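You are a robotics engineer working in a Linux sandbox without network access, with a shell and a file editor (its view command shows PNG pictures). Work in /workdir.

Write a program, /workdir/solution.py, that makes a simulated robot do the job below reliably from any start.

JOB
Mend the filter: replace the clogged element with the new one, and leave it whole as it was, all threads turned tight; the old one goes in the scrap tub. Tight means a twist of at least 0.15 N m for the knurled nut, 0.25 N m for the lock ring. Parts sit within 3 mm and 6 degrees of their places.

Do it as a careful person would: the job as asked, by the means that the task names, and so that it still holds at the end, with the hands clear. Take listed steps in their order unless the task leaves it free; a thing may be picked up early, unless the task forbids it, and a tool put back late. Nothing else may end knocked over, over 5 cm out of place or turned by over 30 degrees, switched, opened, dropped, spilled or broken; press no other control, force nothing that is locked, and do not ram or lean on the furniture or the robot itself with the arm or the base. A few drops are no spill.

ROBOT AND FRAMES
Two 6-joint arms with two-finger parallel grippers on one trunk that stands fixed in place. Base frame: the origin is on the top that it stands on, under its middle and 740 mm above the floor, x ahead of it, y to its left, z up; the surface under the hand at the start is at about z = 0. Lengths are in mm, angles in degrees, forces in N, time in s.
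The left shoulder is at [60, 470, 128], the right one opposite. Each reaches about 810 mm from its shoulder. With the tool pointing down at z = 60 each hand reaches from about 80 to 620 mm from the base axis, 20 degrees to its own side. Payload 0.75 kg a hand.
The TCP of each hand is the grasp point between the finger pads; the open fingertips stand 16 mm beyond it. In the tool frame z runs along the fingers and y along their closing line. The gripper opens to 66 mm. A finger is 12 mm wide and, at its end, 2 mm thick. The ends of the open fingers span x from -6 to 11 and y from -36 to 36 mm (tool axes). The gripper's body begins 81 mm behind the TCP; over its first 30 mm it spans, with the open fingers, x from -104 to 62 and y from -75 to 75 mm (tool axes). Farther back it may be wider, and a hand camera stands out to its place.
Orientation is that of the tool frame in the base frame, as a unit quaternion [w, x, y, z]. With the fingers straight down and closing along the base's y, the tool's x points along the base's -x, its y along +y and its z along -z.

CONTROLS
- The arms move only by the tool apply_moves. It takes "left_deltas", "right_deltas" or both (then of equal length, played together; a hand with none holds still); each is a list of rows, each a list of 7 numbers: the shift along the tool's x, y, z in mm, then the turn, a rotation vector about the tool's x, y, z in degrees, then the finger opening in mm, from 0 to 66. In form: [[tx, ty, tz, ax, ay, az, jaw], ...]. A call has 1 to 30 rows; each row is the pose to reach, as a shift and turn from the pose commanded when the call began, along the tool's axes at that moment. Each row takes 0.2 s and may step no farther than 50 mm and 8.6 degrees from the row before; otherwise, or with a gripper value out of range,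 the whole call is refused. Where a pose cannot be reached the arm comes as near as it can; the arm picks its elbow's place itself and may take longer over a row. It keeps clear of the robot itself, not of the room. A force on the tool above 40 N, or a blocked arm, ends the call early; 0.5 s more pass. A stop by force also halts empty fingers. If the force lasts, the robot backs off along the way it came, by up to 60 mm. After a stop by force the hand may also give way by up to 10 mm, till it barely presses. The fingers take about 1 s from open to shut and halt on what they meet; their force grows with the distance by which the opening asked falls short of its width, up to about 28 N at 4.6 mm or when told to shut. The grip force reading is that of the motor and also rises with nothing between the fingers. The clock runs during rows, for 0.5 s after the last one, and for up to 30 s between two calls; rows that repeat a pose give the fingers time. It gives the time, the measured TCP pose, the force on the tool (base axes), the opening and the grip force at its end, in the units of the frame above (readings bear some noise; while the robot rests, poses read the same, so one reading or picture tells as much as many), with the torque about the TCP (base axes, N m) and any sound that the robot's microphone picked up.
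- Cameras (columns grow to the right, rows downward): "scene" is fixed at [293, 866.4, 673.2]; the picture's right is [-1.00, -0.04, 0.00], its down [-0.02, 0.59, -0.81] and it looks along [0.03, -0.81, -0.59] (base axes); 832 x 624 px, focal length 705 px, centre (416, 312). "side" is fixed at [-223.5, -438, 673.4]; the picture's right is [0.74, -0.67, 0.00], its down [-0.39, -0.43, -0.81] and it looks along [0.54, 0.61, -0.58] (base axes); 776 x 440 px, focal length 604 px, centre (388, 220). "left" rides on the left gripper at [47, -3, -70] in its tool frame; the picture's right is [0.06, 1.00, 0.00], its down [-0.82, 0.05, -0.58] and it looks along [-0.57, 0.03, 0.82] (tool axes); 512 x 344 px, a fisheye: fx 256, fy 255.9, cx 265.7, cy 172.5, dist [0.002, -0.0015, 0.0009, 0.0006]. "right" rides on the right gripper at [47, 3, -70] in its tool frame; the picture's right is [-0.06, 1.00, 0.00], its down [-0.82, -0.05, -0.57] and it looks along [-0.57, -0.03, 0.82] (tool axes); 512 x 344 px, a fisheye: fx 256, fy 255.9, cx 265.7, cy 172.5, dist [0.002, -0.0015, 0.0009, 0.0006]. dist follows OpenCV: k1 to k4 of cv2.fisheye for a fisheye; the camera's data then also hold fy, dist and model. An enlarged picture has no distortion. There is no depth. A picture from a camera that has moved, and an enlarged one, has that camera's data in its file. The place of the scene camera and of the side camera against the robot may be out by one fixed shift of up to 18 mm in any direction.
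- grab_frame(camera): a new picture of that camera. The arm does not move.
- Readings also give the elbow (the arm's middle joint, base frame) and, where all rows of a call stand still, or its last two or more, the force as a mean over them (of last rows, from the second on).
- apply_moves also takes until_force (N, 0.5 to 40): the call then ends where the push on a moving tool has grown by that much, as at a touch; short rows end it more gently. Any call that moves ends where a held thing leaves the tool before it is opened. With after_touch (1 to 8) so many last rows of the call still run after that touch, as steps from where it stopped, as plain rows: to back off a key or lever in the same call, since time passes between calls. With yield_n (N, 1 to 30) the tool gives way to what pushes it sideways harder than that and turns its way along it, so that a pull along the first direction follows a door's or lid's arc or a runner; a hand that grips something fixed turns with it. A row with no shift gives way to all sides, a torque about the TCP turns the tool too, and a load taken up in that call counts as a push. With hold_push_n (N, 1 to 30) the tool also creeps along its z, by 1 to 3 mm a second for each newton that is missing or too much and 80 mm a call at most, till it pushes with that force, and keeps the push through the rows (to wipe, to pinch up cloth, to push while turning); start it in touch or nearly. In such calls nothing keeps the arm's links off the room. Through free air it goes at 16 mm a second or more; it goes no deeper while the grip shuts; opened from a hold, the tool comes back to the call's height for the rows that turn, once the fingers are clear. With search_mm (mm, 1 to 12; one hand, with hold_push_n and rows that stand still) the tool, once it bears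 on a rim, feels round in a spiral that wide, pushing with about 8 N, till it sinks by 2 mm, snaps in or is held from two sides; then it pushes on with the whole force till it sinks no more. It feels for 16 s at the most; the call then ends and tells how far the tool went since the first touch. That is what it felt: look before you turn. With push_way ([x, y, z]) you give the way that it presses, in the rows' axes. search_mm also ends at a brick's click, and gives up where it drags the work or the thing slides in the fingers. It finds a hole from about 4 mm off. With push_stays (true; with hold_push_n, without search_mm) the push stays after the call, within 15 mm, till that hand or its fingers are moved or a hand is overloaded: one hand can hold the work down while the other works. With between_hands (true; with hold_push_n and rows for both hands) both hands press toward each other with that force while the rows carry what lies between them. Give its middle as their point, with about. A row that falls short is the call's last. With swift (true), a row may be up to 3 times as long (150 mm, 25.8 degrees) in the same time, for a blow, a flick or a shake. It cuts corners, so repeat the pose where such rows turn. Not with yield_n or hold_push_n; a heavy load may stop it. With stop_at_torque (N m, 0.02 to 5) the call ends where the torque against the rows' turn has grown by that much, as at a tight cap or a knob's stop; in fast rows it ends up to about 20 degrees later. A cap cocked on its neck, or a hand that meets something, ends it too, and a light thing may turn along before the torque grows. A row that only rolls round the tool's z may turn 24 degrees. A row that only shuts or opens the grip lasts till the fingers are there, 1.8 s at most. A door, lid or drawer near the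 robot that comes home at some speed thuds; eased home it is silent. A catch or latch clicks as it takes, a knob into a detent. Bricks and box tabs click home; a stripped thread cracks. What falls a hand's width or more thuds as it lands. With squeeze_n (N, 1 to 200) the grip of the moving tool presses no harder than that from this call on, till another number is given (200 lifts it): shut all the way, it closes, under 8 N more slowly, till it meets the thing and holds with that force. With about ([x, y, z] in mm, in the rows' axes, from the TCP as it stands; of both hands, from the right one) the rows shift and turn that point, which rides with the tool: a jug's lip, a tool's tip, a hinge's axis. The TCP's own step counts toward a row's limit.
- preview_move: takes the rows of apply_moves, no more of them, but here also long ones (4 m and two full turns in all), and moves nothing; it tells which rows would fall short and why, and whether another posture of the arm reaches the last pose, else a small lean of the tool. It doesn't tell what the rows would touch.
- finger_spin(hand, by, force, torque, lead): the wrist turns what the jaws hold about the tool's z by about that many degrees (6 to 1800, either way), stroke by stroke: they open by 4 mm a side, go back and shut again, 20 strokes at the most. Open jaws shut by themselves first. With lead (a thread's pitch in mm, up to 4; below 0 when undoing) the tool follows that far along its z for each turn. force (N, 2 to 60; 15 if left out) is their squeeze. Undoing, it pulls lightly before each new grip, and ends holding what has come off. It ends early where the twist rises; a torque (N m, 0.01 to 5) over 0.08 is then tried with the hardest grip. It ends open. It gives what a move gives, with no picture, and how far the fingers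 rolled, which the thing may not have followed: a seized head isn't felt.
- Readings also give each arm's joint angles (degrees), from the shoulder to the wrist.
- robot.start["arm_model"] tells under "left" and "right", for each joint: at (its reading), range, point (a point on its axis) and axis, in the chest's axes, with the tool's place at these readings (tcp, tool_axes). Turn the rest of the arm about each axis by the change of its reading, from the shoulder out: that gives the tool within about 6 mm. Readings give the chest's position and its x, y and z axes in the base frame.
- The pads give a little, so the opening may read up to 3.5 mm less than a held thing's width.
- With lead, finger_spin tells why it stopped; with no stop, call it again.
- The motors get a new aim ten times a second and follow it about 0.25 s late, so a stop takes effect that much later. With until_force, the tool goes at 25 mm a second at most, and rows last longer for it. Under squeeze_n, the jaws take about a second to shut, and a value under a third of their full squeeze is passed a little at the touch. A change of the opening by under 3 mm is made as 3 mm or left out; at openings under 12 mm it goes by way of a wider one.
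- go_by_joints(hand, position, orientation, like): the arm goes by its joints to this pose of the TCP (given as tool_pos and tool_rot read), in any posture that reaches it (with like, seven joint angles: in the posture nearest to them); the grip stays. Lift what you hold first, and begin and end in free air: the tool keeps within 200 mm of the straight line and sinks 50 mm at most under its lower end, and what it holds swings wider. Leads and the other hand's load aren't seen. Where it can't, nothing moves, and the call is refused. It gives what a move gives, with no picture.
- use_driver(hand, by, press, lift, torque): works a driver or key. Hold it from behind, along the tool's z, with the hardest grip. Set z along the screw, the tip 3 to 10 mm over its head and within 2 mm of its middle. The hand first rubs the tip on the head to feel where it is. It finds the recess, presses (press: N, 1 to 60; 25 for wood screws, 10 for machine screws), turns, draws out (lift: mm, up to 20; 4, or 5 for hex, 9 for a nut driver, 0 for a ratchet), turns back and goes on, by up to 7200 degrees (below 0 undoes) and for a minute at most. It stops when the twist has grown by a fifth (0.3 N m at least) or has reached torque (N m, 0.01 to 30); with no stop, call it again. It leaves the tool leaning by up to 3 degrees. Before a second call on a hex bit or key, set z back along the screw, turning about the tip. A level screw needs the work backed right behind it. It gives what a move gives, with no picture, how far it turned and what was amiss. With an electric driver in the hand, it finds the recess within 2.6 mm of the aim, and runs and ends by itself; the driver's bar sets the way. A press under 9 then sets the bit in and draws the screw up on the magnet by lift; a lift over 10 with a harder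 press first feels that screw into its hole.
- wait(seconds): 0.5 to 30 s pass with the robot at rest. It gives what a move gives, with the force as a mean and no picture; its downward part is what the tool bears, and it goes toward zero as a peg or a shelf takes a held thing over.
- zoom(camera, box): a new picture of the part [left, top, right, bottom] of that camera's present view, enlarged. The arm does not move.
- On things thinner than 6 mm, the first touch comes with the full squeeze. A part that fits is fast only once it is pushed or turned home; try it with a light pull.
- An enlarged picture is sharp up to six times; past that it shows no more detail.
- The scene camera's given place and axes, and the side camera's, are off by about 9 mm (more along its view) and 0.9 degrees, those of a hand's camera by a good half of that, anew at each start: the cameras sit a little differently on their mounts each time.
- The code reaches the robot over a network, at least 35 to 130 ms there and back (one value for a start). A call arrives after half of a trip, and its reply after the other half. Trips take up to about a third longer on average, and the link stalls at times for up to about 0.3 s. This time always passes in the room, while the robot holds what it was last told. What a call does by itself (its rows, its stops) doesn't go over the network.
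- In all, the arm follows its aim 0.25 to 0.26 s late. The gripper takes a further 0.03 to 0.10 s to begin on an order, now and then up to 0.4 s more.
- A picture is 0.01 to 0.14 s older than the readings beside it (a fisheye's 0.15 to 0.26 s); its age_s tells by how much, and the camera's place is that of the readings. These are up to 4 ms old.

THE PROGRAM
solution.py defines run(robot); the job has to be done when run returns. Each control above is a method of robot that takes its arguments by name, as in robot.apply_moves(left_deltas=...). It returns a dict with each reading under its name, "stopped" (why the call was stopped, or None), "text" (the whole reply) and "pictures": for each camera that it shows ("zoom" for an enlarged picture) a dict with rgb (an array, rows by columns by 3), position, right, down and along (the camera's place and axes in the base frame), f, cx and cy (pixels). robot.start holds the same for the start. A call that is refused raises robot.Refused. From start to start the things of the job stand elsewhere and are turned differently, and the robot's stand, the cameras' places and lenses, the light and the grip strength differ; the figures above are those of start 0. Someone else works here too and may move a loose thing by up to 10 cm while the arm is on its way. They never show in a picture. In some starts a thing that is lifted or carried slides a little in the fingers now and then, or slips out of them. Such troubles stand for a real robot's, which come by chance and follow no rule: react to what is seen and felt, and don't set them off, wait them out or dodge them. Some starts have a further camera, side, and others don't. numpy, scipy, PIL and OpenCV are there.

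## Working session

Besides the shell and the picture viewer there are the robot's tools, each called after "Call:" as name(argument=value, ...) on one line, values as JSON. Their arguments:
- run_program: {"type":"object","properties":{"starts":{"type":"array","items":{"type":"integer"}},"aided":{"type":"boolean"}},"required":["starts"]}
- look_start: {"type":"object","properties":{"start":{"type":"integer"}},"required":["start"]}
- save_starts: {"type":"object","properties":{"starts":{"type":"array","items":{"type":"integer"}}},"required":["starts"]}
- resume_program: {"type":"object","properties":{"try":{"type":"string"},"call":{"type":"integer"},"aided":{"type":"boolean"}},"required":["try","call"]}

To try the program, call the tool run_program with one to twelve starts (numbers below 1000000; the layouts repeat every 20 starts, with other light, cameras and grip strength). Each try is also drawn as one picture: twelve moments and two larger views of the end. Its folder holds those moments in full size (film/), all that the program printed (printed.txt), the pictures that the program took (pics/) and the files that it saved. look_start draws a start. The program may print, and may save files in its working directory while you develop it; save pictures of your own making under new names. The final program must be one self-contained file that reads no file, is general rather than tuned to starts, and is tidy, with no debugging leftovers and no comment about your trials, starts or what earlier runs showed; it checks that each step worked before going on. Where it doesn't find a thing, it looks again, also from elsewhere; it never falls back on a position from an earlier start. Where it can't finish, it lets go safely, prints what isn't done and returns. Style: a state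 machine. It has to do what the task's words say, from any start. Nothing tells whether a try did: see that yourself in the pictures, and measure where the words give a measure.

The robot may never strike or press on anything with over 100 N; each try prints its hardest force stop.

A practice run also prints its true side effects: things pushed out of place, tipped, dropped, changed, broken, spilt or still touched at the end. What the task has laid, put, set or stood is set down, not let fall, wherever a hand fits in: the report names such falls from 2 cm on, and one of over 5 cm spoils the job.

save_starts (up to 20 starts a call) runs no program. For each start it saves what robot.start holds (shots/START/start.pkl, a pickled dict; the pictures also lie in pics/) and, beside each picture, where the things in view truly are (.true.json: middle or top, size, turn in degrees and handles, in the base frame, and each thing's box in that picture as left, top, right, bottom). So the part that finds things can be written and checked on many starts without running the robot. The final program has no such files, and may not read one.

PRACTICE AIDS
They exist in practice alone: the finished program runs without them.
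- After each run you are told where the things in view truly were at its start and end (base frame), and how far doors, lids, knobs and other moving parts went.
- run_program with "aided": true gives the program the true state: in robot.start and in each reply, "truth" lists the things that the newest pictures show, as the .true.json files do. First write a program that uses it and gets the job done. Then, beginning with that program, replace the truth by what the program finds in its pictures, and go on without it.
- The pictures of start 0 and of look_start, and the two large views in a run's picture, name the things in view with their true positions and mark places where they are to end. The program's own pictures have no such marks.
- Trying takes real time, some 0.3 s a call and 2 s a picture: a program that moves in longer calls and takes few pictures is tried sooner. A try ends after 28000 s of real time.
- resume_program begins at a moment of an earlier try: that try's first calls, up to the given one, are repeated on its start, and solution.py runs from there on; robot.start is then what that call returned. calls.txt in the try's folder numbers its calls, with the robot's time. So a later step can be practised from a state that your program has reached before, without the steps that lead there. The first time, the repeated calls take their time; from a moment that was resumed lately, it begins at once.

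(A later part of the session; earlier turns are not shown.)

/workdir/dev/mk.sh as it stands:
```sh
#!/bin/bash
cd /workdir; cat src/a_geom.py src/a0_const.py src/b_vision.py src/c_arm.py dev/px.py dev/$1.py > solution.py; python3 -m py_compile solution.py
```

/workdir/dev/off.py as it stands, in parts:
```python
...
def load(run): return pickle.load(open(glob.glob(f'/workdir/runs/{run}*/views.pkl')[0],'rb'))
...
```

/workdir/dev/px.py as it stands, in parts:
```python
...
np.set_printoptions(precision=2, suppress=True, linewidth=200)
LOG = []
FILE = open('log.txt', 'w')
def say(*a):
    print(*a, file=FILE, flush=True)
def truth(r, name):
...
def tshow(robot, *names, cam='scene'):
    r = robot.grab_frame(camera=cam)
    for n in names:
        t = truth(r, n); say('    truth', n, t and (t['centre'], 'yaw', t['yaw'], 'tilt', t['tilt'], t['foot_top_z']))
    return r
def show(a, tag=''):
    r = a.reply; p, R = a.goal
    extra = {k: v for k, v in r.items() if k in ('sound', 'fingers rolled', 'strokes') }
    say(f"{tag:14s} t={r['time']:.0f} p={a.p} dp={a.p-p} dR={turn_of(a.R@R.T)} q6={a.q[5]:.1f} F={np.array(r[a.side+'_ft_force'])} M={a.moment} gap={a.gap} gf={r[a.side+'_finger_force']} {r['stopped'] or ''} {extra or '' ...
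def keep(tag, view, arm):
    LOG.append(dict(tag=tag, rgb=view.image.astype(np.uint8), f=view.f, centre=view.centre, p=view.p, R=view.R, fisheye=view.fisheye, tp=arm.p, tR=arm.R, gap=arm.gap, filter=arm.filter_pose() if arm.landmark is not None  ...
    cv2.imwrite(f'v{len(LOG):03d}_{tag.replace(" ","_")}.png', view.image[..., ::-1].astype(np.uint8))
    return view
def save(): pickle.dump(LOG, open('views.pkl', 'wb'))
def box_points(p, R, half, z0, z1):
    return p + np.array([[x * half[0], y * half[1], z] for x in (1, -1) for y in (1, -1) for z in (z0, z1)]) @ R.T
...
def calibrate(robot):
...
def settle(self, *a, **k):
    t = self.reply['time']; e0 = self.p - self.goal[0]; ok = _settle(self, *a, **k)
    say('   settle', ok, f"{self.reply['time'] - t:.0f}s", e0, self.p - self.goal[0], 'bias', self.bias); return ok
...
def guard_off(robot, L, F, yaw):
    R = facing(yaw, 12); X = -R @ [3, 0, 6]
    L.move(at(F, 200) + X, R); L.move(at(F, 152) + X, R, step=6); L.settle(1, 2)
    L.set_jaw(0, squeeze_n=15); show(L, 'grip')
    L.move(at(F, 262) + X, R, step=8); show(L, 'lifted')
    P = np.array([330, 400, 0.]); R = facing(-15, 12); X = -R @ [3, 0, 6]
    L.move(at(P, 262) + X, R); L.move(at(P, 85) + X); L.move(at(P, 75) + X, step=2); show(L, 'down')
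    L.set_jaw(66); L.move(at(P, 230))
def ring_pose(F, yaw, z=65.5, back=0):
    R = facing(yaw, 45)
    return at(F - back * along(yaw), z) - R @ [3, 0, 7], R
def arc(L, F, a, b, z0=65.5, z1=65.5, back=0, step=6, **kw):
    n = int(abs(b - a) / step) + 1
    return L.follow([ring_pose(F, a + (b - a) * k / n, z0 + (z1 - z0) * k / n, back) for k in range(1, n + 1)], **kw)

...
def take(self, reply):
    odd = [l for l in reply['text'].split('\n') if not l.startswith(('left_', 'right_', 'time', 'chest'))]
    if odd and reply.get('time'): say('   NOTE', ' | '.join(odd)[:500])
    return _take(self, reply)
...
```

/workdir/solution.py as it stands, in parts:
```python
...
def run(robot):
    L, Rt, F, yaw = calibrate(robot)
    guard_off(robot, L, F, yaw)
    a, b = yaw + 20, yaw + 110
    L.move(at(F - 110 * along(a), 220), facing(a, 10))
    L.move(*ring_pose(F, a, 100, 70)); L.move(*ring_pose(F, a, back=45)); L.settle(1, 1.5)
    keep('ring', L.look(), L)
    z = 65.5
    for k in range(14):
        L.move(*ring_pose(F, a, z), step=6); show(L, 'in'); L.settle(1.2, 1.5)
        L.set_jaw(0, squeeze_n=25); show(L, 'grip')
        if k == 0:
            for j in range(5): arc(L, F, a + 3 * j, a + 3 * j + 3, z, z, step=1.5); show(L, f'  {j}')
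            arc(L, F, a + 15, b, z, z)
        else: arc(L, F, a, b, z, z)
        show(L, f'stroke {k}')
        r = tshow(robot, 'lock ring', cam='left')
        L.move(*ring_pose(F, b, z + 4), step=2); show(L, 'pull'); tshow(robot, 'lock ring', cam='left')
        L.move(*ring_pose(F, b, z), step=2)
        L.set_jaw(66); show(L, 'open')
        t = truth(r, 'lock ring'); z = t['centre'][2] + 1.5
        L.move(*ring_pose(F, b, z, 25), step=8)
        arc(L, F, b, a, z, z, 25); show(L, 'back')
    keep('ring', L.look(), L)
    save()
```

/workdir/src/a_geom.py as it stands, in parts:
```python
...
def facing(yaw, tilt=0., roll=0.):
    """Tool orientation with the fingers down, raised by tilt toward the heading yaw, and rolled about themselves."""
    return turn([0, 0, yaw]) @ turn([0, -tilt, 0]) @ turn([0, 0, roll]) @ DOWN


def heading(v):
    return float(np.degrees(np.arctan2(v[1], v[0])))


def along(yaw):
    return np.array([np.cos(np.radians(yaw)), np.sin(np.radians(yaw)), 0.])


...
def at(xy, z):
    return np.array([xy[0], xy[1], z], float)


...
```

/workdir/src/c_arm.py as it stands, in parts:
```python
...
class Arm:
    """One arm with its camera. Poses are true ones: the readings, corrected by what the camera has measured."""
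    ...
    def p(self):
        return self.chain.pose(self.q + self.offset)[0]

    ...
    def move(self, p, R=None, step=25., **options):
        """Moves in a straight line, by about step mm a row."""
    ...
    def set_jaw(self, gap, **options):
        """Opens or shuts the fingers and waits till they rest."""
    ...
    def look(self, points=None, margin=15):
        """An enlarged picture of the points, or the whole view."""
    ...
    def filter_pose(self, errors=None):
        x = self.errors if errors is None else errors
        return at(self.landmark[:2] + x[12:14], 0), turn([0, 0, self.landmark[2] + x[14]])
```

Call:
run_program(starts=[4], aided=true)

```text
start 4: the program ran to its end; ended at 391 s after 217 calls; force stops 0; side effects: none; picture: runs/014_start4/film.png
truly, at the start (base frame, mm): swirl vane middle [320.0, 50.0, 76.0], turned -90.0 degrees; new element middle [292.0, -149.0, 18.0], turned -142.0 degrees; end seal middle [320.0, 50.0, 122.0], turned -90.0 degrees; baffle disc middle [320.0, 50.0, 133.0], turned -90.0 degrees; clear filter bowl middle [320.0, 50.0, 120.0], turned -90.0 degrees; lock ring middle [320.0, 50.0, 64.0], turned -90.0 degrees; bowl guard middle [320.0, 50.0, 121.0], turned -90.0 degrees; clogged element middle [320.0, 50.0, 100.0], turned -90.0 degrees; scrap tub top [350.0, -280.0, 4.0], turned -90.0 degrees; scrap tub middle [350.0, -280.0, 23.0], turned -90.0 degrees
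truly, at the end (base frame, mm): swirl vane middle [320.0, 50.0, 76.0], turned -90.0 degrees; new element middle [292.0, -149.0, 18.0], turned -142.0 degrees; end seal middle [320.0, 50.0, 122.0], turned -90.0 degrees; baffle disc middle [320.0, 50.0, 133.0], turned -90.0 degrees; clear filter bowl middle [320.0, 50.0, 120.0], turned -90.0 degrees; knurled nut middle [320.0, 50.0, 145.0], turned -90.0 degrees; lock ring middle [320.0, 50.0, 71.0], turned 82.0 degrees; bowl guard middle [329.0, 399.0, 46.0], turned -47.0 degrees; clogged element middle [320.0, 50.0, 100.0], turned -90.0 degrees; scrap tub top [350.0, -280.0, 4.0], turned -90.0 degrees; scrap tub middle [350.0, -280.0, 23.0], turned -90.0 degrees; leaflet middle [669.0, -45.0, 133.0], turned -77.0 degrees
```

```bash
cd /workdir && d=$(ls -d runs/* | tail -1); cut -c1-170 $d/log.txt | grep -v -e '^open' -e 'filter bowl' -e '^sight' -e '^back' -e '^in '| head -100
```

```text
   NOTE right joints allow a turn about the tool's z of: [150.0, -190.0]
   NOTE left joints allow a turn about the tool's z of: [170.0, -170.0]
   NOTE left joints allow a turn about the tool's z of: [270.0, -70.0]
   NOTE left joints allow a turn about the tool's z of: [130.0, -210.0]
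   NOTE left joints allow a turn about the tool's z of: [70.0, -270.0]
   NOTE left joints allow a turn about the tool's z of: [170.0, -170.0]
fingers 71 0.89 0.15 [0.59 0.   4.03] [-0.07  0.14  0.2 ]
   NOTE left joints allow a turn about the tool's z of: [170.0, -170.0]
   NOTE left joints allow a turn about the tool's z of: [180.0, -180.0]
   NOTE left joints allow a turn about the tool's z of: [170.0, -170.0]
   NOTE left joints allow a turn about the tool's z of: [170.0, -170.0]
errors [ 0.44 -0.15  0.26 -1.54 -0.72  3.44  1.88  1.55 -4.75 -0.3   0.35 -0.11  1.59  1.76  0.18]
   NOTE left joints allow a turn about the tool's z of: [170.0, -170.0]
   NOTE left joints allow a turn about the tool's z of: [170.0, -180.0]
   NOTE left joints allow a turn about the tool's z of: [170.0, -170.0]
   settle True 1s [-0.67  0.99  0.75] [ 0.43 -0.42  0.36] bias [ 0.    0.06 -0.06  0.    0.    0.  ]
   NOTE left joints allow a turn about the tool's z of: [170.0, -170.0]
   NOTE left joints allow a turn about the tool's z of: [170.0, -170.0]
grip           t=64 p=[322.4   50.42 157.43] dp=[-0.07  0.09 -1.06] dR=[0.14 0.23 0.03] q6=-3.8 F=[ 2.1 -2.7  0.6] M=[ 0.03  0.2  -0.01] gap=50.5 gf=12.4  
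   NOTE left joints allow a turn about the tool's z of: [170.0, -170.0] | heard: pop
lifted         t=68 p=[321.78  52.63 270.3 ] dp=[-0.69  2.3   1.81] dR=[ 0.21 -0.08  0.25] q6=-3.5 F=[-4.   7.6 -4.1] M=[-0.08 -0.03  0.05] gap=50.5 gf=12.5  
   NOTE left joints allow a turn about the tool's z of: [170.0, -180.0]
   NOTE left joints allow a turn about the tool's z of: [170.0, -180.0]
   NOTE left joints allow a turn about the tool's z of: [170.0, -180.0]
down           t=78 p=[331.85 400.63  82.63] dp=[0.22 1.06 1.13] dR=[ 0.1  -0.15  0.33] q6=-3.7 F=[1.2 0.1 0.5] M=[ 0.02 -0.01  0.  ] gap=50.5 gf=12.8  
   NOTE left joints allow a turn about the tool's z of: [170.0, -180.0]
   NOTE left joints allow a turn about the tool's z of: [170.0, -180.0]
   NOTE left joints allow a turn about the tool's z of: [200.0, -150.0]
   NOTE left joints allow a turn about the tool's z of: [250.0, -90.0]
   NOTE left joints allow a turn about the tool's z of: [260.0, -80.0]
   NOTE left joints allow a turn about the tool's z of: [260.0, -80.0]
   settle True 1s [ 0.26 -0.86  2.08] [ 0.73 -0.59 -0.39] bias [-0.02  0.1  -0.08  0.32  0.   -0.28]
   NOTE left joints allow a turn about the tool's z of: [250.0, -90.0]
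   settle True 0s [-0.29 -0.62  0.69] [-0.29 -0.62  0.69] bias [-0.02  0.1  -0.08  0.32  0.   -0.28]
   NOTE left joints allow a turn about the tool's z of: [250.0, -90.0]
   NOTE left joints allow a turn about the tool's z of: [250.0, -90.0]
grip           t=98 p=[320.17  52.69  73.95] dp=[ 0.8  -0.83  1.38] dR=[-0.2  -0.14 -0.09] q6=81.0 F=[ 0.7 -1.2  0.6] M=[ 0.08 -0.14  0.04] gap=57.7 gf=21.5  
   NOTE left joints allow a turn about the tool's z of: [260.0, -90.0]
  0            t=100 p=[320.11  52.56  73.99] dp=[ 0.83 -0.84  1.42] dR=[-0.03 -0.15 -0.11] q6=83.2 F=[ 1.9 -3.3  0.5] M=[ 0.08 -0.29  0.1 ] gap=57.7 gf=22.8  
   NOTE left joints allow a turn about the tool's z of: [260.0, -90.0]
  1            t=101 p=[320.24  52.54  74.11] dp=[ 1.05 -0.73  1.54] dR=[ 0.03 -0.12 -0.18] q6=85.1 F=[ 1.9 -1.2 -0.3] M=[ 0.09 -0.28  0.07] gap=57.7 gf=22.1  
   NOTE left joints allow a turn about the tool's z of: [260.0, -80.0]
  2            t=103 p=[320.26  52.53  74.13] dp=[ 1.14 -0.62  1.56] dR=[ 0.08 -0.16 -0.31] q6=87.1 F=[ 1.3 -0.7 -0.3] M=[ 0.   -0.25  0.05] gap=57.7 gf=22.6  
   NOTE left joints allow a turn about the tool's z of: [260.0, -80.0]
  3            t=104 p=[320.21  52.42  74.16] dp=[ 1.16 -0.59  1.59] dR=[-0.   -0.14 -0.1 ] q6=89.2 F=[ 1.8 -0.9  0.6] M=[-0.04 -0.19  0.04] gap=57.7 gf=22.2  
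   NOTE left joints allow a turn about the tool's z of: [260.0, -80.0]
  4            t=106 p=[320.26  52.34  74.48] dp=[ 1.27 -0.54  1.91] dR=[ 0.06 -0.13 -0.26] q6=90.6 F=[-0.6 -1.5  1.8] M=[ 0.34 -0.02  0.02] gap=57.7 gf=21.9  
   NOTE left joints allow a turn about the tool's z of: [290.0, -50.0]
stroke 0       t=110 p=[320.39  50.22  74.87] dp=[0.55 0.67 2.3 ] dR=[-0.07  0.16 -0.17] q6=119.7 F=[-0.4  1.   0.4] M=[0.22 0.07 0.03] gap=57.5 gf=22.2  
    truth lock ring ([320.0, 50.0, 65.0], 'yaw', -1.0, 'tilt', 0, [55.0, 75.0])
   NOTE left joints allow a turn about the tool's z of: [290.0, -50.0]
pull           t=111 p=[320.5   50.25  74.84] dp=[ 0.67  0.71 -1.73] dR=[-0.22  0.43  0.23] q6=119.7 F=[-2.9 11.3 -5.8] M=[-0.54 -0.33 -0.1 ] gap=57.5 gf=22.3  
    truth lock ring ([320.0, 50.0, 65.0], 'yaw', 0.0, 'tilt', 0, [55.0, 75.0])
   NOTE left joints allow a turn about the tool's z of: [290.0, -50.0]
   NOTE left joints allow a turn about the tool's z of: [290.0, -50.0]
   NOTE left joints allow a turn about the tool's z of: [290.0, -50.0]
   NOTE left joints allow a turn about the tool's z of: [260.0, -90.0]
   NOTE left joints allow a turn about the tool's z of: [250.0, -90.0]
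   NOTE left joints allow a turn about the tool's z of: [250.0, -90.0]
   settle True 1s [-1.06 -0.61 -0.6 ] [-0.85 -0.31 -0.4 ] bias [-0.05  0.08 -0.08  0.32  0.   -0.28]
   NOTE left joints allow a turn about the tool's z of: [250.0, -90.0]
   NOTE left joints allow a turn about the tool's z of: [250.0, -90.0]
grip           t=126 p=[319.09  53.39  73.36] dp=[-0.27 -0.12 -0.21] dR=[-0.05 -0.04 -0.02] q6=80.9 F=[ 1.2 -1.   0.3] M=[-0.1   0.12 -0.03] gap=57.5 gf=22.3  
   NOTE left joints allow a turn about the tool's z of: [290.0, -50.0]
stroke 1       t=130 p=[319.39  49.23  74.26] dp=[-0.45 -0.32  0.68] dR=[-0.42  0.28 -0.15] q6=119.9 F=[-0.8  4.3  1.1] M=[-0.16 -0.04  0.  ] gap=57.5 gf=22.1  
    truth lock ring ([320.0, 50.0, 65.0], 'yaw', 88.0, 'tilt', 0, [56.0, 75.0])
   NOTE left joints allow a turn about the tool's z of: [290.0, -50.0]
pull           t=132 p=[319.41  49.26  74.33] dp=[-0.43 -0.29 -3.24] dR=[-0.66  0.73 -0.06] q6=119.7 F=[-2.7 10.1 -4.3] M=[-0.53 -0.2  -0.14] gap=57.4 gf=22.3  
    truth lock ring ([320.0, 50.0, 65.0], 'yaw', 88.0, 'tilt', 0, [56.0, 75.0])
   NOTE left joints allow a turn about the tool's z of: [290.0, -50.0]
   NOTE left joints allow a turn about the tool's z of: [290.0, -50.0]
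   NOTE left joints allow a turn about the tool's z of: [290.0, -50.0]
   NOTE left joints allow a turn about the tool's z of: [260.0, -90.0]
   NOTE left joints allow a turn about the tool's z of: [250.0, -90.0]
   settle True 0s [ 0.4  -0.02 -0.13] [ 0.4  -0.02 -0.13] bias [-0.05  0.08 -0.08  0.32  0.   -0.28]
   NOTE left joints allow a turn about the tool's z of: [250.0, -90.0]
   NOTE left joints allow a turn about the tool's z of: [250.0, -90.0]
grip           t=145 p=[319.78  52.99  73.96] dp=[ 0.42 -0.52  0.39] dR=[-0.16 -0.04 -0.1 ] q6=80.7 F=[ 2.6 -4.1 -0.8] M=[0.07 0.06 0.06] gap=57.4 gf=22.0  
   NOTE left joints allow a turn about the tool's z of: [290.0, -50.0]
stroke 2       t=150 p=[320.09  49.83  74.86] dp=[0.26 0.29 1.29] dR=[-0.33  0.15  0.1 ] q6=120.0 F=[ 1.  -1.2  0.5] M=[-0.08 -0.26  0.07] gap=57.4 gf=22.6  
    truth lock ring ([320.0, 50.0, 66.0], 'yaw', 178.0, 'tilt', 0, [56.0, 75.0])
   NOTE left joints allow a turn about the tool's z of: [290.0, -50.0]
pull           t=151 p=[320.11  49.87  75.03] dp=[ 0.28  0.33 -2.54] dR=[-0.51  0.69  0.31] q6=119.7 F=[-1.6  4.4 -4.8] M=[-0.37 -0.09  0.01] gap=57.4 gf=22.7  
    truth lock ring ([320.0, 50.0, 66.0], 'yaw', 178.0, 'tilt', 0, [56.0, 75.0])
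   NOTE left joints allow a turn about the tool's z of: [290.0, -50.0]
   NOTE left joints allow a turn about the tool's z of: [290.0, -50.0]
   NOTE left joints allow a turn about the tool's z of: [290.0, -50.0]
   NOTE left joints allow a turn about the tool's z of: [260.0, -90.0]
   NOTE left joints allow a turn about the tool's z of: [250.0, -90.0]
   NOTE left joints allow a turn about the tool's z of: [250.0, -90.0]
   settle True 1s [0.05 0.4  1.7 ] [0.8  0.38 0.52] bias [-0.05  0.15 -0.1   0.32  0.   -0.18]
   NOTE left joints allow a turn about the tool's z of: [250.0, -90.0]
   NOTE left joints allow a turn about the tool's z of: [250.0, -90.0]
grip           t=166 p=[318.82  53.71  74.57] dp=[-0.54  0.19  0.  ] dR=[-0.28  0.2   0.12] q6=80.6 F=[ 0.1  0.  -0.8] M=[0.   0.11 0.  ] gap=57.3 gf=22.6  
   NOTE left joints allow a turn about the tool's z of: [290.0, -50.0]
stroke 3       t=170 p=[319.28  48.62  75.37] dp=[-0.56 -0.92  0.8 ] dR=[-0.61  0.08 -0.16] q6=120.0 F=[-0.7  3.5 -0.1] M=[-0.21 -0.18 -0.04] gap=57.3 gf=22.3  
    truth lock ring ([320.0, 50.0, 66.0], 'yaw', -94.0, 'tilt', 0, [57.0, 76.0])
   NOTE left joints allow a turn about the tool's z of: [290.0, -50.0]
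pull           t=172 p=[319.29  48.65  75.45] dp=[-0.54 -0.9  -3.12] dR=[-0.79  0.39 -0.04] q6=120.0 F=[ 1.3 -4.6 -2.8] M=[-0.16 -0.22  0.01] gap=57.3 gf=22.4  
    truth lock ring ([320.0, 50.0, 66.0], 'yaw', -94.0, 'tilt', 0, [57.0, 76.0])
```

```bash
cd /workdir && d=$(ls -d runs/* | tail -1); grep -e heard -e 'truth' -e '^pull' $d/log.txt | cut -c1-150 | awk 'NR>8' | uniq; python3 - <<'E'
s=open('/workdir/dev/px.py').read()
s=s.replace("('left_', 'right_', 'time', 'chest')","('left_', 'right_', 'time', 'chest', 'left joints allow', 'right joints allow')")
open('/workdir/dev/px.py','w').write(s)
E
```

```text
pull           t=151 p=[320.11  49.87  75.03] dp=[ 0.28  0.33 -2.54] dR=[-0.51  0.69  0.31] q6=119.7 F=[-1.6  4.4 -4.8] M=[-0.37 -0.09  0.01] gap=57.4
    truth lock ring ([320.0, 50.0, 66.0], 'yaw', 178.0, 'tilt', 0, [56.0, 75.0])
    truth lock ring ([320.0, 50.0, 66.0], 'yaw', -94.0, 'tilt', 0, [57.0, 76.0])
pull           t=172 p=[319.29  48.65  75.45] dp=[-0.54 -0.9  -3.12] dR=[-0.79  0.39 -0.04] q6=120.0 F=[ 1.3 -4.6 -2.8] M=[-0.16 -0.22  0.01] gap=57.3
    truth lock ring ([320.0, 50.0, 66.0], 'yaw', -94.0, 'tilt', 0, [57.0, 76.0])
    truth lock ring ([320.0, 50.0, 67.0], 'yaw', -5.0, 'tilt', 0, [57.0, 77.0])
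pull           t=195 p=[319.69  48.93  74.76] dp=[-0.14 -0.61 -3.81] dR=[-0.57  0.38 -0.21] q6=119.8 F=[ 1.5 -1.4 -3.9] M=[-0.08 -0.23  0.01] gap=57.3
    truth lock ring ([320.0, 50.0, 67.0], 'yaw', -4.0, 'tilt', 0, [57.0, 77.0])
    truth lock ring ([320.0, 50.0, 67.0], 'yaw', 85.0, 'tilt', 0, [58.0, 77.0])
pull           t=218 p=[320.07  49.92  77.29] dp=[ 0.24  0.37 -2.28] dR=[ 0.15  0.02 -0.26] q6=119.4 F=[ 0.2  0.4 -2.4] M=[ 0.29  0.09 -0.02] gap=57.3
    truth lock ring ([320.0, 50.0, 67.0], 'yaw', 85.0, 'tilt', 0, [58.0, 77.0])
    truth lock ring ([320.0, 50.0, 68.0], 'yaw', 174.0, 'tilt', 0, [58.0, 77.0])
pull           t=241 p=[318.76  48.09  74.79] dp=[-1.07 -1.46 -4.78] dR=[-0.2  -0.03 -0.71] q6=119.7 F=[ 3.5 -9.3 -1.4] M=[ 0.13 -0.12 -0.03] gap=57.3
    truth lock ring ([320.0, 50.0, 68.0], 'yaw', 174.0, 'tilt', 0, [58.0, 78.0])
    truth lock ring ([320.0, 50.0, 68.0], 'yaw', -96.0, 'tilt', 0, [59.0, 78.0])
pull           t=263 p=[319.5   48.87  77.65] dp=[-0.34 -0.67 -2.93] dR=[-0.76  0.68 -0.09] q6=119.5 F=[-1.7  7.9 -6.6] M=[-0.3  -0.11 -0.07] gap=57.3
    truth lock ring ([320.0, 50.0, 68.0], 'yaw', -96.0, 'tilt', 0, [59.0, 78.0])
    truth lock ring ([320.0, 50.0, 69.0], 'yaw', -7.0, 'tilt', 0, [59.0, 78.0])
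pull           t=282 p=[318.88  48.15  75.85] dp=[-0.95 -1.39 -4.72] dR=[-0.38  0.57 -0.2 ] q6=119.4 F=[-0.8  2.9 -5.3] M=[-0.37 -0.18 -0.14] gap=57.3
    truth lock ring ([320.0, 50.0, 69.0], 'yaw', -6.0, 'tilt', 0, [59.0, 79.0])
    truth lock ring ([320.0, 50.0, 69.0], 'yaw', 83.0, 'tilt', 0, [60.0, 79.0])
pull           t=302 p=[319.98  49.45  78.58] dp=[ 0.15 -0.1  -2.99] dR=[-0.27  0.22 -0.12] q6=119.4 F=[ 0.  -0.3 -3.2] M=[-0.11 -0.27 -0.05] gap=57.4
    truth lock ring ([320.0, 50.0, 69.0], 'yaw', 83.0, 'tilt', 0, [60.0, 79.0])
    truth lock ring ([320.0, 50.0, 70.0], 'yaw', 172.0, 'tilt', 0, [60.0, 80.0])
pull           t=322 p=[318.97  48.15  78.07] dp=[-0.86 -1.39 -3.5 ] dR=[-0.38  0.51 -0.49] q6=119.2 F=[ 2.8 -4.9 -0.4] M=[-0.05 -0.12 -0.06] gap=57.4
    truth lock ring ([320.0, 50.0, 70.0], 'yaw', 173.0, 'tilt', 0, [60.0, 79.0])
    truth lock ring ([320.0, 50.0, 70.0], 'yaw', -98.0, 'tilt', 0, [61.0, 80.0])
pull           t=341 p=[319.37  48.73  78.59] dp=[-0.47 -0.82 -3.98] dR=[-0.23  0.18 -0.52] q6=119.3 F=[ 2.5 -1.7 -4.4] M=[-0.13 -0.26 -0.1 ] gap=57.5
    truth lock ring ([320.0, 50.0, 70.0], 'yaw', -98.0, 'tilt', 0, [61.0, 80.0])
    truth lock ring ([319.0, 51.0, 73.0], 'yaw', -8.0, 'tilt', 0, [63.0, 83.0])
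pull           t=361 p=[319.36  49.08  86.91] dp=[-0.48 -0.46  4.34] dR=[-0.38  0.05 -0.29] q6=118.9 F=[-0.9  3.9 -0.3] M=[-0.05  0.03 -0.06] gap=57.5
    truth lock ring ([319.0, 50.0, 78.0], 'yaw', -8.0, 'tilt', 0, [69.0, 88.0])
    truth lock ring ([320.0, 50.0, 71.0], 'yaw', 82.0, 'tilt', 0, [62.0, 81.0])
pull           t=381 p=[319.47  49.6   85.08] dp=[-0.36  0.05 -0.49] dR=[-0.21  0.35 -0.04] q6=118.8 F=[-0.3 -0.5 -0.5] M=[-0.04  0.02 -0.03] gap=57.7
    truth lock ring ([319.0, 50.0, 74.0], 'yaw', 82.0, 'tilt', 0, [65.0, 84.0])
```

```bash
cd /workdir && cat >> dev/px.py <<'E'

class Proxy:
    def __init__(s, robot, start=None, n=0):
        s._r, s.start, s.n, s.Refused = robot, start or robot.start, n, robot.Refused
    def __getattr__(s, name):
        def f(*a, **k):
            s.n += 1
            return getattr(s._r, name)(*a, **k)
        return f
STATE = ('offset', 'bias', 'mount', 'jaw', 'sightings', 'errors', 'landmark', 'aim', 'asked', 'exact', 'q', 'gap', 'moment', 'reply')
def checkpoint(robot, name, L, Rt, **extra):
    L.take(robot.wait(seconds=0.5))
    pickle.dump(dict(start=robot.start, n=robot.n, arms=[{k: getattr(a, k) for k in STATE} for a in (L, Rt)], extra=extra), open(f'{name}.pkl', 'wb'))
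    say('CHECKPOINT', name, 'call', robot.n); save()
def restore(robot, path):
    d = pickle.load(open(path, 'rb')); robot = Proxy(robot, d['start'], d['n'])
    arms = Arm(robot, 'left'), Arm(robot, 'right')
    for a, s in zip(arms, d['arms']): a.__dict__.update(s)
    L = arms[0]; F = L.filter_pose()[0]
    return robot, *arms, F, heading(F - L.chain.shoulder), d['extra']
def ring_off(robot, L, F, yaw):
    a, b = yaw + 20, yaw + 115
    L.move(at(F - 110 * along(a), 220), facing(a, 10))
    L.move(*ring_pose(F, a, 100, 70)); L.move(*ring_pose(F, a, back=25))
    z = 65.5
    for k in range(16):
        L.move(*ring_pose(F, a, z), step=8); L.settle(1.5, 1.5)
        L.set_jaw(0, squeeze_n=25)
        arc(L, F, a, b, z, z + 0.5, step=8); z += 0.53
        if k >= 10:
            z0 = L.p[2]; L.move(*ring_pose(F, b, z + 8), step=4); rise = L.p[2] - z0; say('rise', k, rise); tshow(robot, 'lock ring', cam='left')
            L.move(*ring_pose(F, b, z), step=4)
            if rise > 3: break
        L.set_jaw(66)
        L.move(*ring_pose(F, b, z, 25), step=12)
        arc(L, F, b, a, z, z, 25, step=8)
    L.set_jaw(66); L.move(*ring_pose(F, b, z, 45), step=10); L.move(*ring_pose(F, b, 110, 75)); L.move(at(F - 100 * along(b), 220), facing(b, 10))
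def fmove(L, P, z, R, off=(3, 0, 0), **kw):
    return L.move(at(P, z) - R @ np.array(off, float), R, **kw)
E
cat > dev/e9.py <<'E'
def run(robot):
    robot = Proxy(robot)
    L, Rt, F, yaw = calibrate(robot)
    guard_off(robot, L, F, yaw)
    ring_off(robot, L, F, yaw)
    checkpoint(robot, 'ringfree', L, Rt)
    R = facing(yaw, 12); O = (3, 0, 6)
    fmove(L, F, 220, R, O); fmove(L, F, 195, R, O); fmove(L, F, 146, R, O, step=6); L.settle(1, 2)
    L.set_jaw(0, squeeze_n=15); show(L, 'grip bowl')
    for z in (150, 156, 165, 200, 258):
        fmove(L, F, z, R, O, step=5); show(L, f'z{z}'); tshow(robot, 'clear filter bowl', 'lock ring')
    keep('bowl held', L.look(), L)
    P = np.array([200, 370, 0.]); R = facing(-35, 12)
    fmove(L, P, 258, R, O); fmove(L, P, 110, R, O); keep('bowl low', L.look(), L)
    keep('bowl zoom', L.look(box_points(at(P, 0), np.eye(3), (30, 30), 10, 145)), L)
    for z in (95, 88, 84, 82, 80, 78):
        fmove(L, P, z, R, O, step=3); show(L, f'z{z}'); tshow(robot, 'clear filter bowl', 'lock ring', cam='left')
    L.set_jaw(66); fmove(L, P, 170, R, O); keep('bowl parked', L.look(box_points(at(P, 0), np.eye(3), (30, 30), 0, 115)), L); tshow(robot, 'clear filter bowl', 'lock ring', cam='left')
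    fmove(L, P, 220, R, O)
    R = facing(yaw); fmove(L, F, 220, R); fmove(L, F, 195, R)
    keep('stack', L.look(box_points(F, np.eye(3), (30, 30), 50, 152)), L)
    checkpoint(robot, 'bowloff', L, Rt)
    O = (1, 0, 0)
    fmove(L, F, 158, R, O, step=6); L.settle(); L.set_jaw(40); L.settle()
    keep('nut', L.look(box_points(F, np.eye(3), (25, 25), 120, 152)), L)
    for k in range(4):
        r = L.take(robot.finger_spin(hand='left', by=-360, force=15, lead=-1.0)); show(L, 'spin'); tshow(robot, 'knurled nut', 'baffle disc', cam='left')
        if r['stopped']: break
    keep('nut2', L.look(), L)
    save()
E
dev/mk.sh e9
```

```text
(no output)
```

Call:
run_program(starts=[4], aided=true)

```text
start 4: the program crashed; ended at 296 s after 149 calls; force stops 0; side effects: none; picture: runs/015_start4/film.png
truly, at the start (base frame, mm): swirl vane middle [320.0, 50.0, 76.0], turned -90.0 degrees; new element middle [292.0, -149.0, 18.0], turned -142.0 degrees; end seal middle [320.0, 50.0, 122.0], turned -90.0 degrees; baffle disc middle [320.0, 50.0, 133.0], turned -90.0 degrees; clear filter bowl middle [320.0, 50.0, 120.0], turned -90.0 degrees; lock ring middle [320.0, 50.0, 64.0], turned -90.0 degrees; bowl guard middle [320.0, 50.0, 121.0], turned -90.0 degrees; clogged element middle [320.0, 50.0, 100.0], turned -90.0 degrees; scrap tub top [350.0, -280.0, 4.0], turned -90.0 degrees; scrap tub middle [350.0, -280.0, 23.0], turned -90.0 degrees
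truly, at the end (base frame, mm): swirl vane middle [320.0, 50.0, 76.0], turned -90.0 degrees; new element middle [292.0, -149.0, 18.0], turned -142.0 degrees; end seal middle [320.0, 50.0, 122.0], turned -90.0 degrees; baffle disc middle [320.0, 50.0, 133.0], turned -90.0 degrees; clear filter bowl middle [320.0, 50.0, 120.0], turned -89.0 degrees; knurled nut middle [320.0, 50.0, 145.0], turned -90.0 degrees; lock ring middle [320.0, 50.0, 71.0], turned -35.0 degrees; bowl guard middle [333.0, 397.0, 46.0], turned -48.0 degrees; clogged element middle [320.0, 50.0, 100.0], turned -90.0 degrees; scrap tub top [350.0, -280.0, 4.0], turned -90.0 degrees; scrap tub middle [350.0, -280.0, 23.0], turned -90.0 degrees; leaflet middle [669.0, -45.0, 133.0], turned -77.0 degrees
Traceback (most recent call last):
  File "solution.py", line 685, in run
    ring_off(robot, L, F, yaw)
    ~~~~~~~~^^^^^^^^^^^^^^^^^^
  File "solution.py", line 678, in ring_off
    L.set_jaw(66); L.move(*ring_pose(F, b, z, 45), step=10); L.move(*ring_pose(F, b, 110, 75)); L.move(at(F - 100 * along(b), 220), facing(b, 10))
                   ~~~~~~^^^^^^^^^^^^^^^^^^^^^^^^^^^^^^^^^^
  File "solution.py", line 473, in move
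    raise Setback(f'the {self.side} arm cannot reach {np.round(p)}')
<run_path>.Setback: the left arm cannot reach [296.  12.  79.]
```

```bash
cd /workdir; d=$(ls -d runs/* | tail -1); cut -c1-330 $d/log.txt | grep -v -e '^open' -e '^sight' -e settle | head -100; tail -5 $d/calls.txt
```

```text
fingers 72 0.9 0.16 [ 0.52 -0.06  4.11] [-0.07  0.1   0.17]
errors [ 0.29 -0.12  0.22 -1.43 -0.69  3.24  1.89  1.46 -4.74 -0.34  0.33 -0.11  2.3   2.07  0.07]
grip           t=64 p=[323.55  50.24 158.66] dp=[ 0.36 -0.39  0.17] dR=[ 0.05 -0.07 -0.13] q6=-3.8 F=[-0.8  0.2  0.4] M=[-0.12 -0.07  0.05] gap=50.5 gf=12.4  
   NOTE heard: pop
lifted         t=68 p=[323.78  50.88 268.7 ] dp=[0.59 0.24 0.21] dR=[ 0.14 -0.13  0.02] q6=-3.7 F=[ 1.2 -1.2  0.3] M=[ 0.06  0.08 -0.03] gap=50.5 gf=12.6  
down           t=77 p=[335.47 398.92  86.1 ] dp=[ 3.84 -0.64  4.61] dR=[-0.4  -0.98  0.07] q6=-4.1 F=[ 1.8 -1.2  5.3] M=[0.01 0.   0.05] gap=50.5 gf=16.2  
rise 10 0.4554540876973192
    truth lock ring ([320.0, 50.0, 70.0], 'yaw', -129.0, 'tilt', 0, [61.0, 80.0])
rise 11 4.510819082749379
    truth lock ring ([321.0, 50.0, 80.0], 'yaw', -34.0, 'tilt', 0, [70.0, 90.0])
145 291.6 s apply_moves
146 293.2 s apply_moves
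147 293.3 s grab_frame
148 294.7 s apply_moves
149 295.9 s apply_moves
```

```bash
cd /workdir && ls -la --time-style=full-iso runs/015_start4/ runs/011_start*/id.pkl runs/011_start*/solution.py | cut -c30-; python3 - <<'E'
s=open('/workdir/dev/px.py').read()
s=s.replace("L.set_jaw(66); L.move(*ring_pose(F, b, z, 45), step=10); L.move(*ring_pose(F, b, 110, 75)); L.move(at(F - 100 * along(b), 220), facing(b, 10))","L.set_jaw(66); L.move(*ring_pose(F, b, z, 25), step=12); arc(L, F, b, a, z, z, 25, step=8); L.move(*ring_pose(F, a, 100, 70)); L.move(at(F - 100 * along(a), 220), facing(a, 10))")
s=s.replace("""    print(*a, file=FILE, flush=True)""","""    print(f'{time.time() - T0:4.0f}', *a, file=FILE, flush=True)""").replace("LOG = []","LOG = []; T0 = time.time()")
s=s.replace("L.set_jaw(0, squeeze_n=15); show(L, 'grip')","L.set_jaw(0, squeeze_n=25); show(L, 'grip')")
s=s.replace("        if k >= 10:","        say('stroke', k, L.reply['time'])\n        if k >= 10:")
open('/workdir/dev/px.py','w').write(s)
E
dev/mk.sh e9
```

```text
2 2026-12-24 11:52:12.260118898 +0000 runs/011_start0/id.pkl
3 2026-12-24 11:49:09.078841408 +0000 runs/011_start0/solution.py
2 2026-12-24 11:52:13.417350093 +0000 runs/011_start15/id.pkl
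3 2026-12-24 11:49:10.032959599 +0000 runs/011_start15/solution.py
2 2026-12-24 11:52:16.302991153 +0000 runs/011_start4/id.pkl
3 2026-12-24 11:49:09.332767446 +0000 runs/011_start4/solution.py



4096 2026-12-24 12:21:10.805206276 +0000 .
4096 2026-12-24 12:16:53.445193972 +0000 ..
3322 1970-01-01 00:00:00.000000000 +0000 calls.txt
4096 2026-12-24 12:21:10.789206275 +0000 film
9558 1970-01-01 00:00:00.000000000 +0000 film.png
2541 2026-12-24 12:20:54.689205505 +0000 log.txt
4096 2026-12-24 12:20:54.688692993 +0000 pics
 776 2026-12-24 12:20:56.670528666 +0000 printed.txt
3027 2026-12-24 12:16:53.452722644 +0000 solution.py
6377 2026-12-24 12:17:01.729194368 +0000 v001_first.png
9910 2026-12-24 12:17:06.557194599 +0000 v002_second.png
3312 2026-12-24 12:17:14.365194972 +0000 v003_third.png
1666 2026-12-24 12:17:18.697195179 +0000 v004_fingers.png
7551 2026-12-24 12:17:21.609195319 +0000 v005_oblique.png
9413 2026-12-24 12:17:25.121195486 +0000 v006_tilted.png
2634 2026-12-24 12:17:30.365195737 +0000 v007_work.png
```

Call:
run_program(starts=[4], aided=true)

```text
start 4: the program ran to its end; ended at 652 s after 220 calls; force stops 0; side effects: none; picture: runs/016_start4/film.png
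truly, at the start (base frame, mm): swirl vane middle [320.0, 50.0, 76.0], turned -90.0 degrees; new element middle [292.0, -149.0, 18.0], turned -142.0 degrees; end seal middle [320.0, 50.0, 122.0], turned -90.0 degrees; baffle disc middle [320.0, 50.0, 133.0], turned -90.0 degrees; clear filter bowl middle [320.0, 50.0, 120.0], turned -90.0 degrees; lock ring middle [320.0, 50.0, 64.0], turned -90.0 degrees; bowl guard middle [320.0, 50.0, 121.0], turned -90.0 degrees; clogged element middle [320.0, 50.0, 100.0], turned -90.0 degrees; scrap tub top [350.0, -280.0, 4.0], turned -90.0 degrees; scrap tub middle [350.0, -280.0, 23.0], turned -90.0 degrees
truly, at the end (base frame, mm): swirl vane middle [320.0, 50.0, 76.0], turned -86.0 degrees; new element middle [292.0, -149.0, 18.0], turned -142.0 degrees; end seal middle [320.0, 50.0, 123.0], turned 112.0 degrees; baffle disc middle [321.0, 50.0, 133.0], turned 126.0 degrees; clear filter bowl middle [199.0, 369.0, 56.0], turned -67.0 degrees; knurled nut middle [320.0, 50.0, 146.0], turned 147.0 degrees; lock ring middle [199.0, 369.0, 10.0], turned -10.0 degrees; bowl guard middle [330.0, 398.0, 46.0], turned -47.0 degrees; clogged element middle [320.0, 50.0, 100.0], turned 22.0 degrees; scrap tub top [350.0, -280.0, 4.0], turned -90.0 degrees; scrap tub middle [350.0, -280.0, 23.0], turned -90.0 degrees; leaflet middle [669.0, -45.0, 133.0], turned -77.0 degrees
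```

```bash
cd /workdir; d=$(ls -d runs/* | tail -1); cut -c1-330 $d/log.txt | grep -v -e 'sight' -e settle | head -100; tail -2 $d/calls.txt
```

```text
  23 fingers 71 0.89 0.15 [ 0.56 -0.07  3.85] [-0.03  0.12  0.17]
  37 errors [ 0.31 -0.1   0.19 -1.46 -0.66  3.23  1.86  1.42 -4.75 -0.37  0.35 -0.12  2.27  2.03  0.05]
  43 grip           t=63 p=[322.99  50.86 159.28] dp=[-0.17  0.26  0.79] dR=[ 0.13  0.   -0.17] q6=-3.8 F=[ 2.9 -4.2  3. ] M=[ 0.09  0.32 -0.06] gap=50.4 gf=22.8  
  47    NOTE heard: pop
  47 lifted         t=67 p=[323.6   50.91 268.64] dp=[0.44 0.32 0.14] dR=[ 0.11 -0.24  0.05] q6=-3.6 F=[ 1.1 -2.2  1.3] M=[ 0.06  0.08 -0.01] gap=50.4 gf=22.6  
  56 down           t=76 p=[332.75 399.67  84.26] dp=[1.12 0.11 2.77] dR=[-0.22 -0.65  0.15] q6=-3.9 F=[-2.4  0.3  6.5] M=[ 0.1  -0.11  0.06] gap=50.3 gf=23.0  
  75 stroke 0 98.0
  92 stroke 1 113.2
 111 stroke 2 130.5
 129 stroke 3 145.8
 144 stroke 4 161.9
 157 stroke 5 177.4
 173 stroke 6 199.0
 189 stroke 7 215.1
 208 stroke 8 235.2
 224 stroke 9 250.4
 240 stroke 10 266.3
 241 rise 10 0.2770773789331429
 243     truth lock ring ([320.0, 50.0, 70.0], 'yaw', -128.0, 'tilt', 0, [61.0, 80.0])
 256 stroke 11 284.7
 258 rise 11 6.323292580780503
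 260     truth lock ring ([322.0, 50.0, 80.0], 'yaw', -33.0, 'tilt', 1, [70.0, 90.0])
 270 CHECKPOINT ringfree call 145
 282 grip bowl      t=316 p=[324.14  50.22 151.73] dp=[ 0.98 -0.38 -0.76] dR=[-0.03 -0.42  0.07] q6=-3.5 F=[ 3.7 -3.8  0.1] M=[0.05 0.08 0.03] gap=42.7 gf=12.2  
 284 z150           t=318 p=[323.58  50.54 155.8 ] dp=[ 0.42 -0.05 -0.7 ] dR=[ 0.21 -0.03  0.08] q6=-3.5 F=[ 1.6 -1.8 -0.1] M=[ 0.05  0.06 -0.04] gap=42.7 gf=12.7  
 285     truth clear filter bowl ([320.0, 50.0, 124.0], 'yaw', -90.0, 'tilt', 0, [68.0, 180.0])
 285     truth lock ring ([320.0, 50.0, 71.0], 'yaw', -33.0, 'tilt', 0, [61.0, 80.0])
 288 z156           t=319 p=[323.4   50.36 160.99] dp=[ 0.23 -0.24 -1.51] dR=[-0.04 -0.01  0.08] q6=-3.6 F=[ 2.  -3.2  1. ] M=[-0.02  0.    0.01] gap=42.7 gf=12.8  
 290     truth clear filter bowl ([320.0, 50.0, 130.0], 'yaw', -90.0, 'tilt', 0, [73.0, 186.0])
 290     truth lock ring ([320.0, 50.0, 74.0], 'yaw', -33.0, 'tilt', 0, [64.0, 84.0])
 292 z165           t=321 p=[323.54  49.77 169.48] dp=[ 0.38 -0.83 -2.01] dR=[0.02 0.08 0.12] q6=-3.5 F=[ 4.3 -5.6  1.2] M=[ 0.09 -0.01  0.01] gap=42.7 gf=12.7  
 294     truth clear filter bowl ([320.0, 50.0, 138.0], 'yaw', -90.0, 'tilt', 0, [82.0, 194.0])
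 294     truth lock ring ([321.0, 49.0, 82.0], 'yaw', -33.0, 'tilt', 0, [73.0, 92.0])
 299 z200           t=324 p=[323.48  50.09 208.78] dp=[ 0.32 -0.5   2.29] dR=[-0.49 -0.16  0.03] q6=-3.7 F=[ 1.1 -1.2 -0.4] M=[-0.06 -0.01  0.02] gap=42.7 gf=12.2  
 301     truth clear filter bowl ([320.0, 50.0, 177.0], 'yaw', -90.0, 'tilt', 1, [121.0, 234.0])
 301     truth lock ring ([320.0, 49.0, 122.0], 'yaw', -33.0, 'tilt', 1, [112.0, 132.0])
 307 z258           t=327 p=[324.6   49.62 263.93] dp=[ 1.44 -0.98 -0.57] dR=[ 0.16 -0.14  0.12] q6=-3.6 F=[ 2.7 -2.8  0.8] M=[0.06 0.06 0.03] gap=42.7 gf=12.1  
 309     truth clear filter bowl ([321.0, 49.0, 232.0], 'yaw', -90.0, 'tilt', 0, [176.0, 289.0])
 309     truth lock ring ([321.0, 49.0, 177.0], 'yaw', -32.0, 'tilt', 0, [167.0, 187.0])
 335 z95            t=340 p=[200.29 370.26  99.36] dp=[-1.09  1.22 -2.13] dR=[ 0.23  0.23 -0.18] q6=-2.8 F=[ 0.8  0.1 -1.7] M=[-0.02  0.05 -0.02] gap=42.7 gf=12.4  
 337     truth clear filter bowl ([197.0, 370.0, 68.0], 'yaw', -67.0, 'tilt', 0, [12.0, 125.0])
 337     truth lock ring ([197.0, 370.0, 13.0], 'yaw', -9.0, 'tilt', 0, [3.0, 23.0])
 340 z88            t=341 p=[199.75 370.19  92.68] dp=[-1.63  1.16 -1.81] dR=[ 0.34  0.31 -0.1 ] q6=-2.4 F=[ 1.   1.  -2.2] M=[0.03 0.07 0.  ] gap=42.7 gf=12.8  
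 341     truth clear filter bowl ([196.0, 370.0, 61.0], 'yaw', -67.0, 'tilt', 0, [5.0, 118.0])
 341     truth lock ring ([196.0, 370.0, 10.0], 'yaw', -9.0, 'tilt', 0, [0.0, 19.0])
 343 z84            t=343 p=[201.6  369.44  90.3 ] dp=[ 0.22  0.41 -0.19] dR=[ 0.21 -0.01 -0.01] q6=-2.3 F=[ 1.6 -0.8 -0.7] M=[0.01 0.04 0.02] gap=42.7 gf=12.2  
 344     truth clear filter bowl ([198.0, 369.0, 59.0], 'yaw', -67.0, 'tilt', 0, [3.0, 115.0])
 344     truth lock ring ([198.0, 369.0, 10.0], 'yaw', -10.0, 'tilt', 0, [0.0, 19.0])
 346 z82            t=344 p=[200.68 370.26  87.99] dp=[-0.7   1.23 -0.51] dR=[ 0.15  0.14 -0.03] q6=-2.7 F=[ 1.2 -0.8 -1.3] M=[ 0.04  0.07 -0.06] gap=42.7 gf=12.4  
 348     truth clear filter bowl ([197.0, 370.0, 57.0], 'yaw', -67.0, 'tilt', 0, [1.0, 113.0])
 348     truth lock ring ([197.0, 370.0, 10.0], 'yaw', -10.0, 'tilt', 0, [0.0, 19.0])
 349 z80            t=346 p=[202.24 369.24  87.4 ] dp=[0.86 0.2  0.9 ] dR=[-0.05 -0.15 -0.3 ] q6=-3.1 F=[-1.2  0.   0.4] M=[-0.05 -0.12 -0.03] gap=42.7 gf=13.0  
 351     truth clear filter bowl ([198.0, 369.0, 56.0], 'yaw', -67.0, 'tilt', 0, [0.0, 112.0])
 351     truth lock ring ([199.0, 369.0, 10.0], 'yaw', -10.0, 'tilt', 0, [0.0, 19.0])
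 353 z78            t=347 p=[202.43 368.83  87.3 ] dp=[ 1.05 -0.2   2.8 ] dR=[-0.21 -0.22 -0.2 ] q6=-3.1 F=[-4.1  5.1  8.9] M=[ 0.09  0.1  -0.07] gap=42.7 gf=12.2  
 354     truth clear filter bowl ([199.0, 369.0, 56.0], 'yaw', -67.0, 'tilt', 0, [0.0, 112.0])
 354     truth lock ring ([199.0, 369.0, 10.0], 'yaw', -10.0, 'tilt', 0, [0.0, 19.0])
 361     truth clear filter bowl ([199.0, 369.0, 56.0], 'yaw', -67.0, 'tilt', 0, [0.0, 112.0])
 361     truth lock ring ([199.0, 369.0, 10.0], 'yaw', -10.0, 'tilt', 0, [0.0, 19.0])
 369 CHECKPOINT bowloff call 196
 441    NOTE fingers rolled: -103.0 | strokes: 4
 441 spin           t=442 p=[322.28  51.78 152.41] dp=[-0.52  0.6  -5.59] dR=[  0.47   0.01 173.8 ] q6=170.1 F=[-0.1  0.9  0.5] M=[-0.02  0.02  0.01] gap=65.8 gf=0.0  {'fingers rolled': -103.0, 'strokes': 4}
 444     truth knurled nut ([320.0, 50.0, 146.0], 'yaw', 20.0, 'tilt', 0, [139.0, 152.0])
 444     truth baffle disc ([320.0, 50.0, 133.0], 'yaw', -88.0, 'tilt', 0, [127.0, 139.0])
 544    NOTE fingers rolled: -212.0 | strokes: 5
 544 spin           t=549 p=[322.54  52.02 132.77] dp=[ -0.26   0.84 -25.23] dR=[  1.11   0.12 177.78] q6=173.8 F=[-0.4 -2.6  0.9] M=[0.04 0.06 0.  ] gap=65.7 gf=0.1  {'fingers rolled': -212.0, 'strokes': 5}
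 546     truth knurled nut ([320.0, 50.0, 146.0], 'yaw', 20.0, 'tilt', 0, [139.0, 152.0])
 546     truth baffle disc ([320.0, 50.0, 133.0], 'yaw', 125.0, 'tilt', 0, [127.0, 139.0])
 609    NOTE fingers rolled: -360.0 | strokes: 4
 609 spin           t=600 p=[321.84  53.33 129.37] dp=[ -0.95   2.15 -28.63] dR=[ 0.1   0.75 -3.67] q6=-7.6 F=[-2.5  3.4 -0.9] M=[-0.08 -0.02  0.07] gap=50.3 gf=0.0  {'fingers rolled': -360.0, 'strokes': 4}
 610     truth knurled nut ([320.0, 50.0, 146.0], 'yaw', 104.0, 'tilt', 0, [139.0, 152.0])
 610     truth baffle disc ([320.0, 50.0, 133.0], 'yaw', 126.0, 'tilt', 0, [127.0, 139.0])
 678    NOTE fingers rolled: -360.0 | strokes: 5
 678 spin           t=650 p=[322.85  52.52 131.59] dp=[  0.05   1.33 -26.41] dR=[ 0.21  0.61 -9.34] q6=-13.2 F=[ 0.3 -1.6 -0.4] M=[ 0.04  0.07 -0.03] gap=48.3 gf=0.2  {'fingers rolled': -360.0, 'strokes': 5}
 680     truth knurled nut ([320.0, 50.0, 146.0], 'yaw', 147.0, 'tilt', 0, [139.0, 152.0])
 680     truth baffle disc ([321.0, 50.0, 133.0], 'yaw', 126.0, 'tilt', 0, [127.0, 139.0])
219 651.4 s wait
220 651.5 s grab_frame
```

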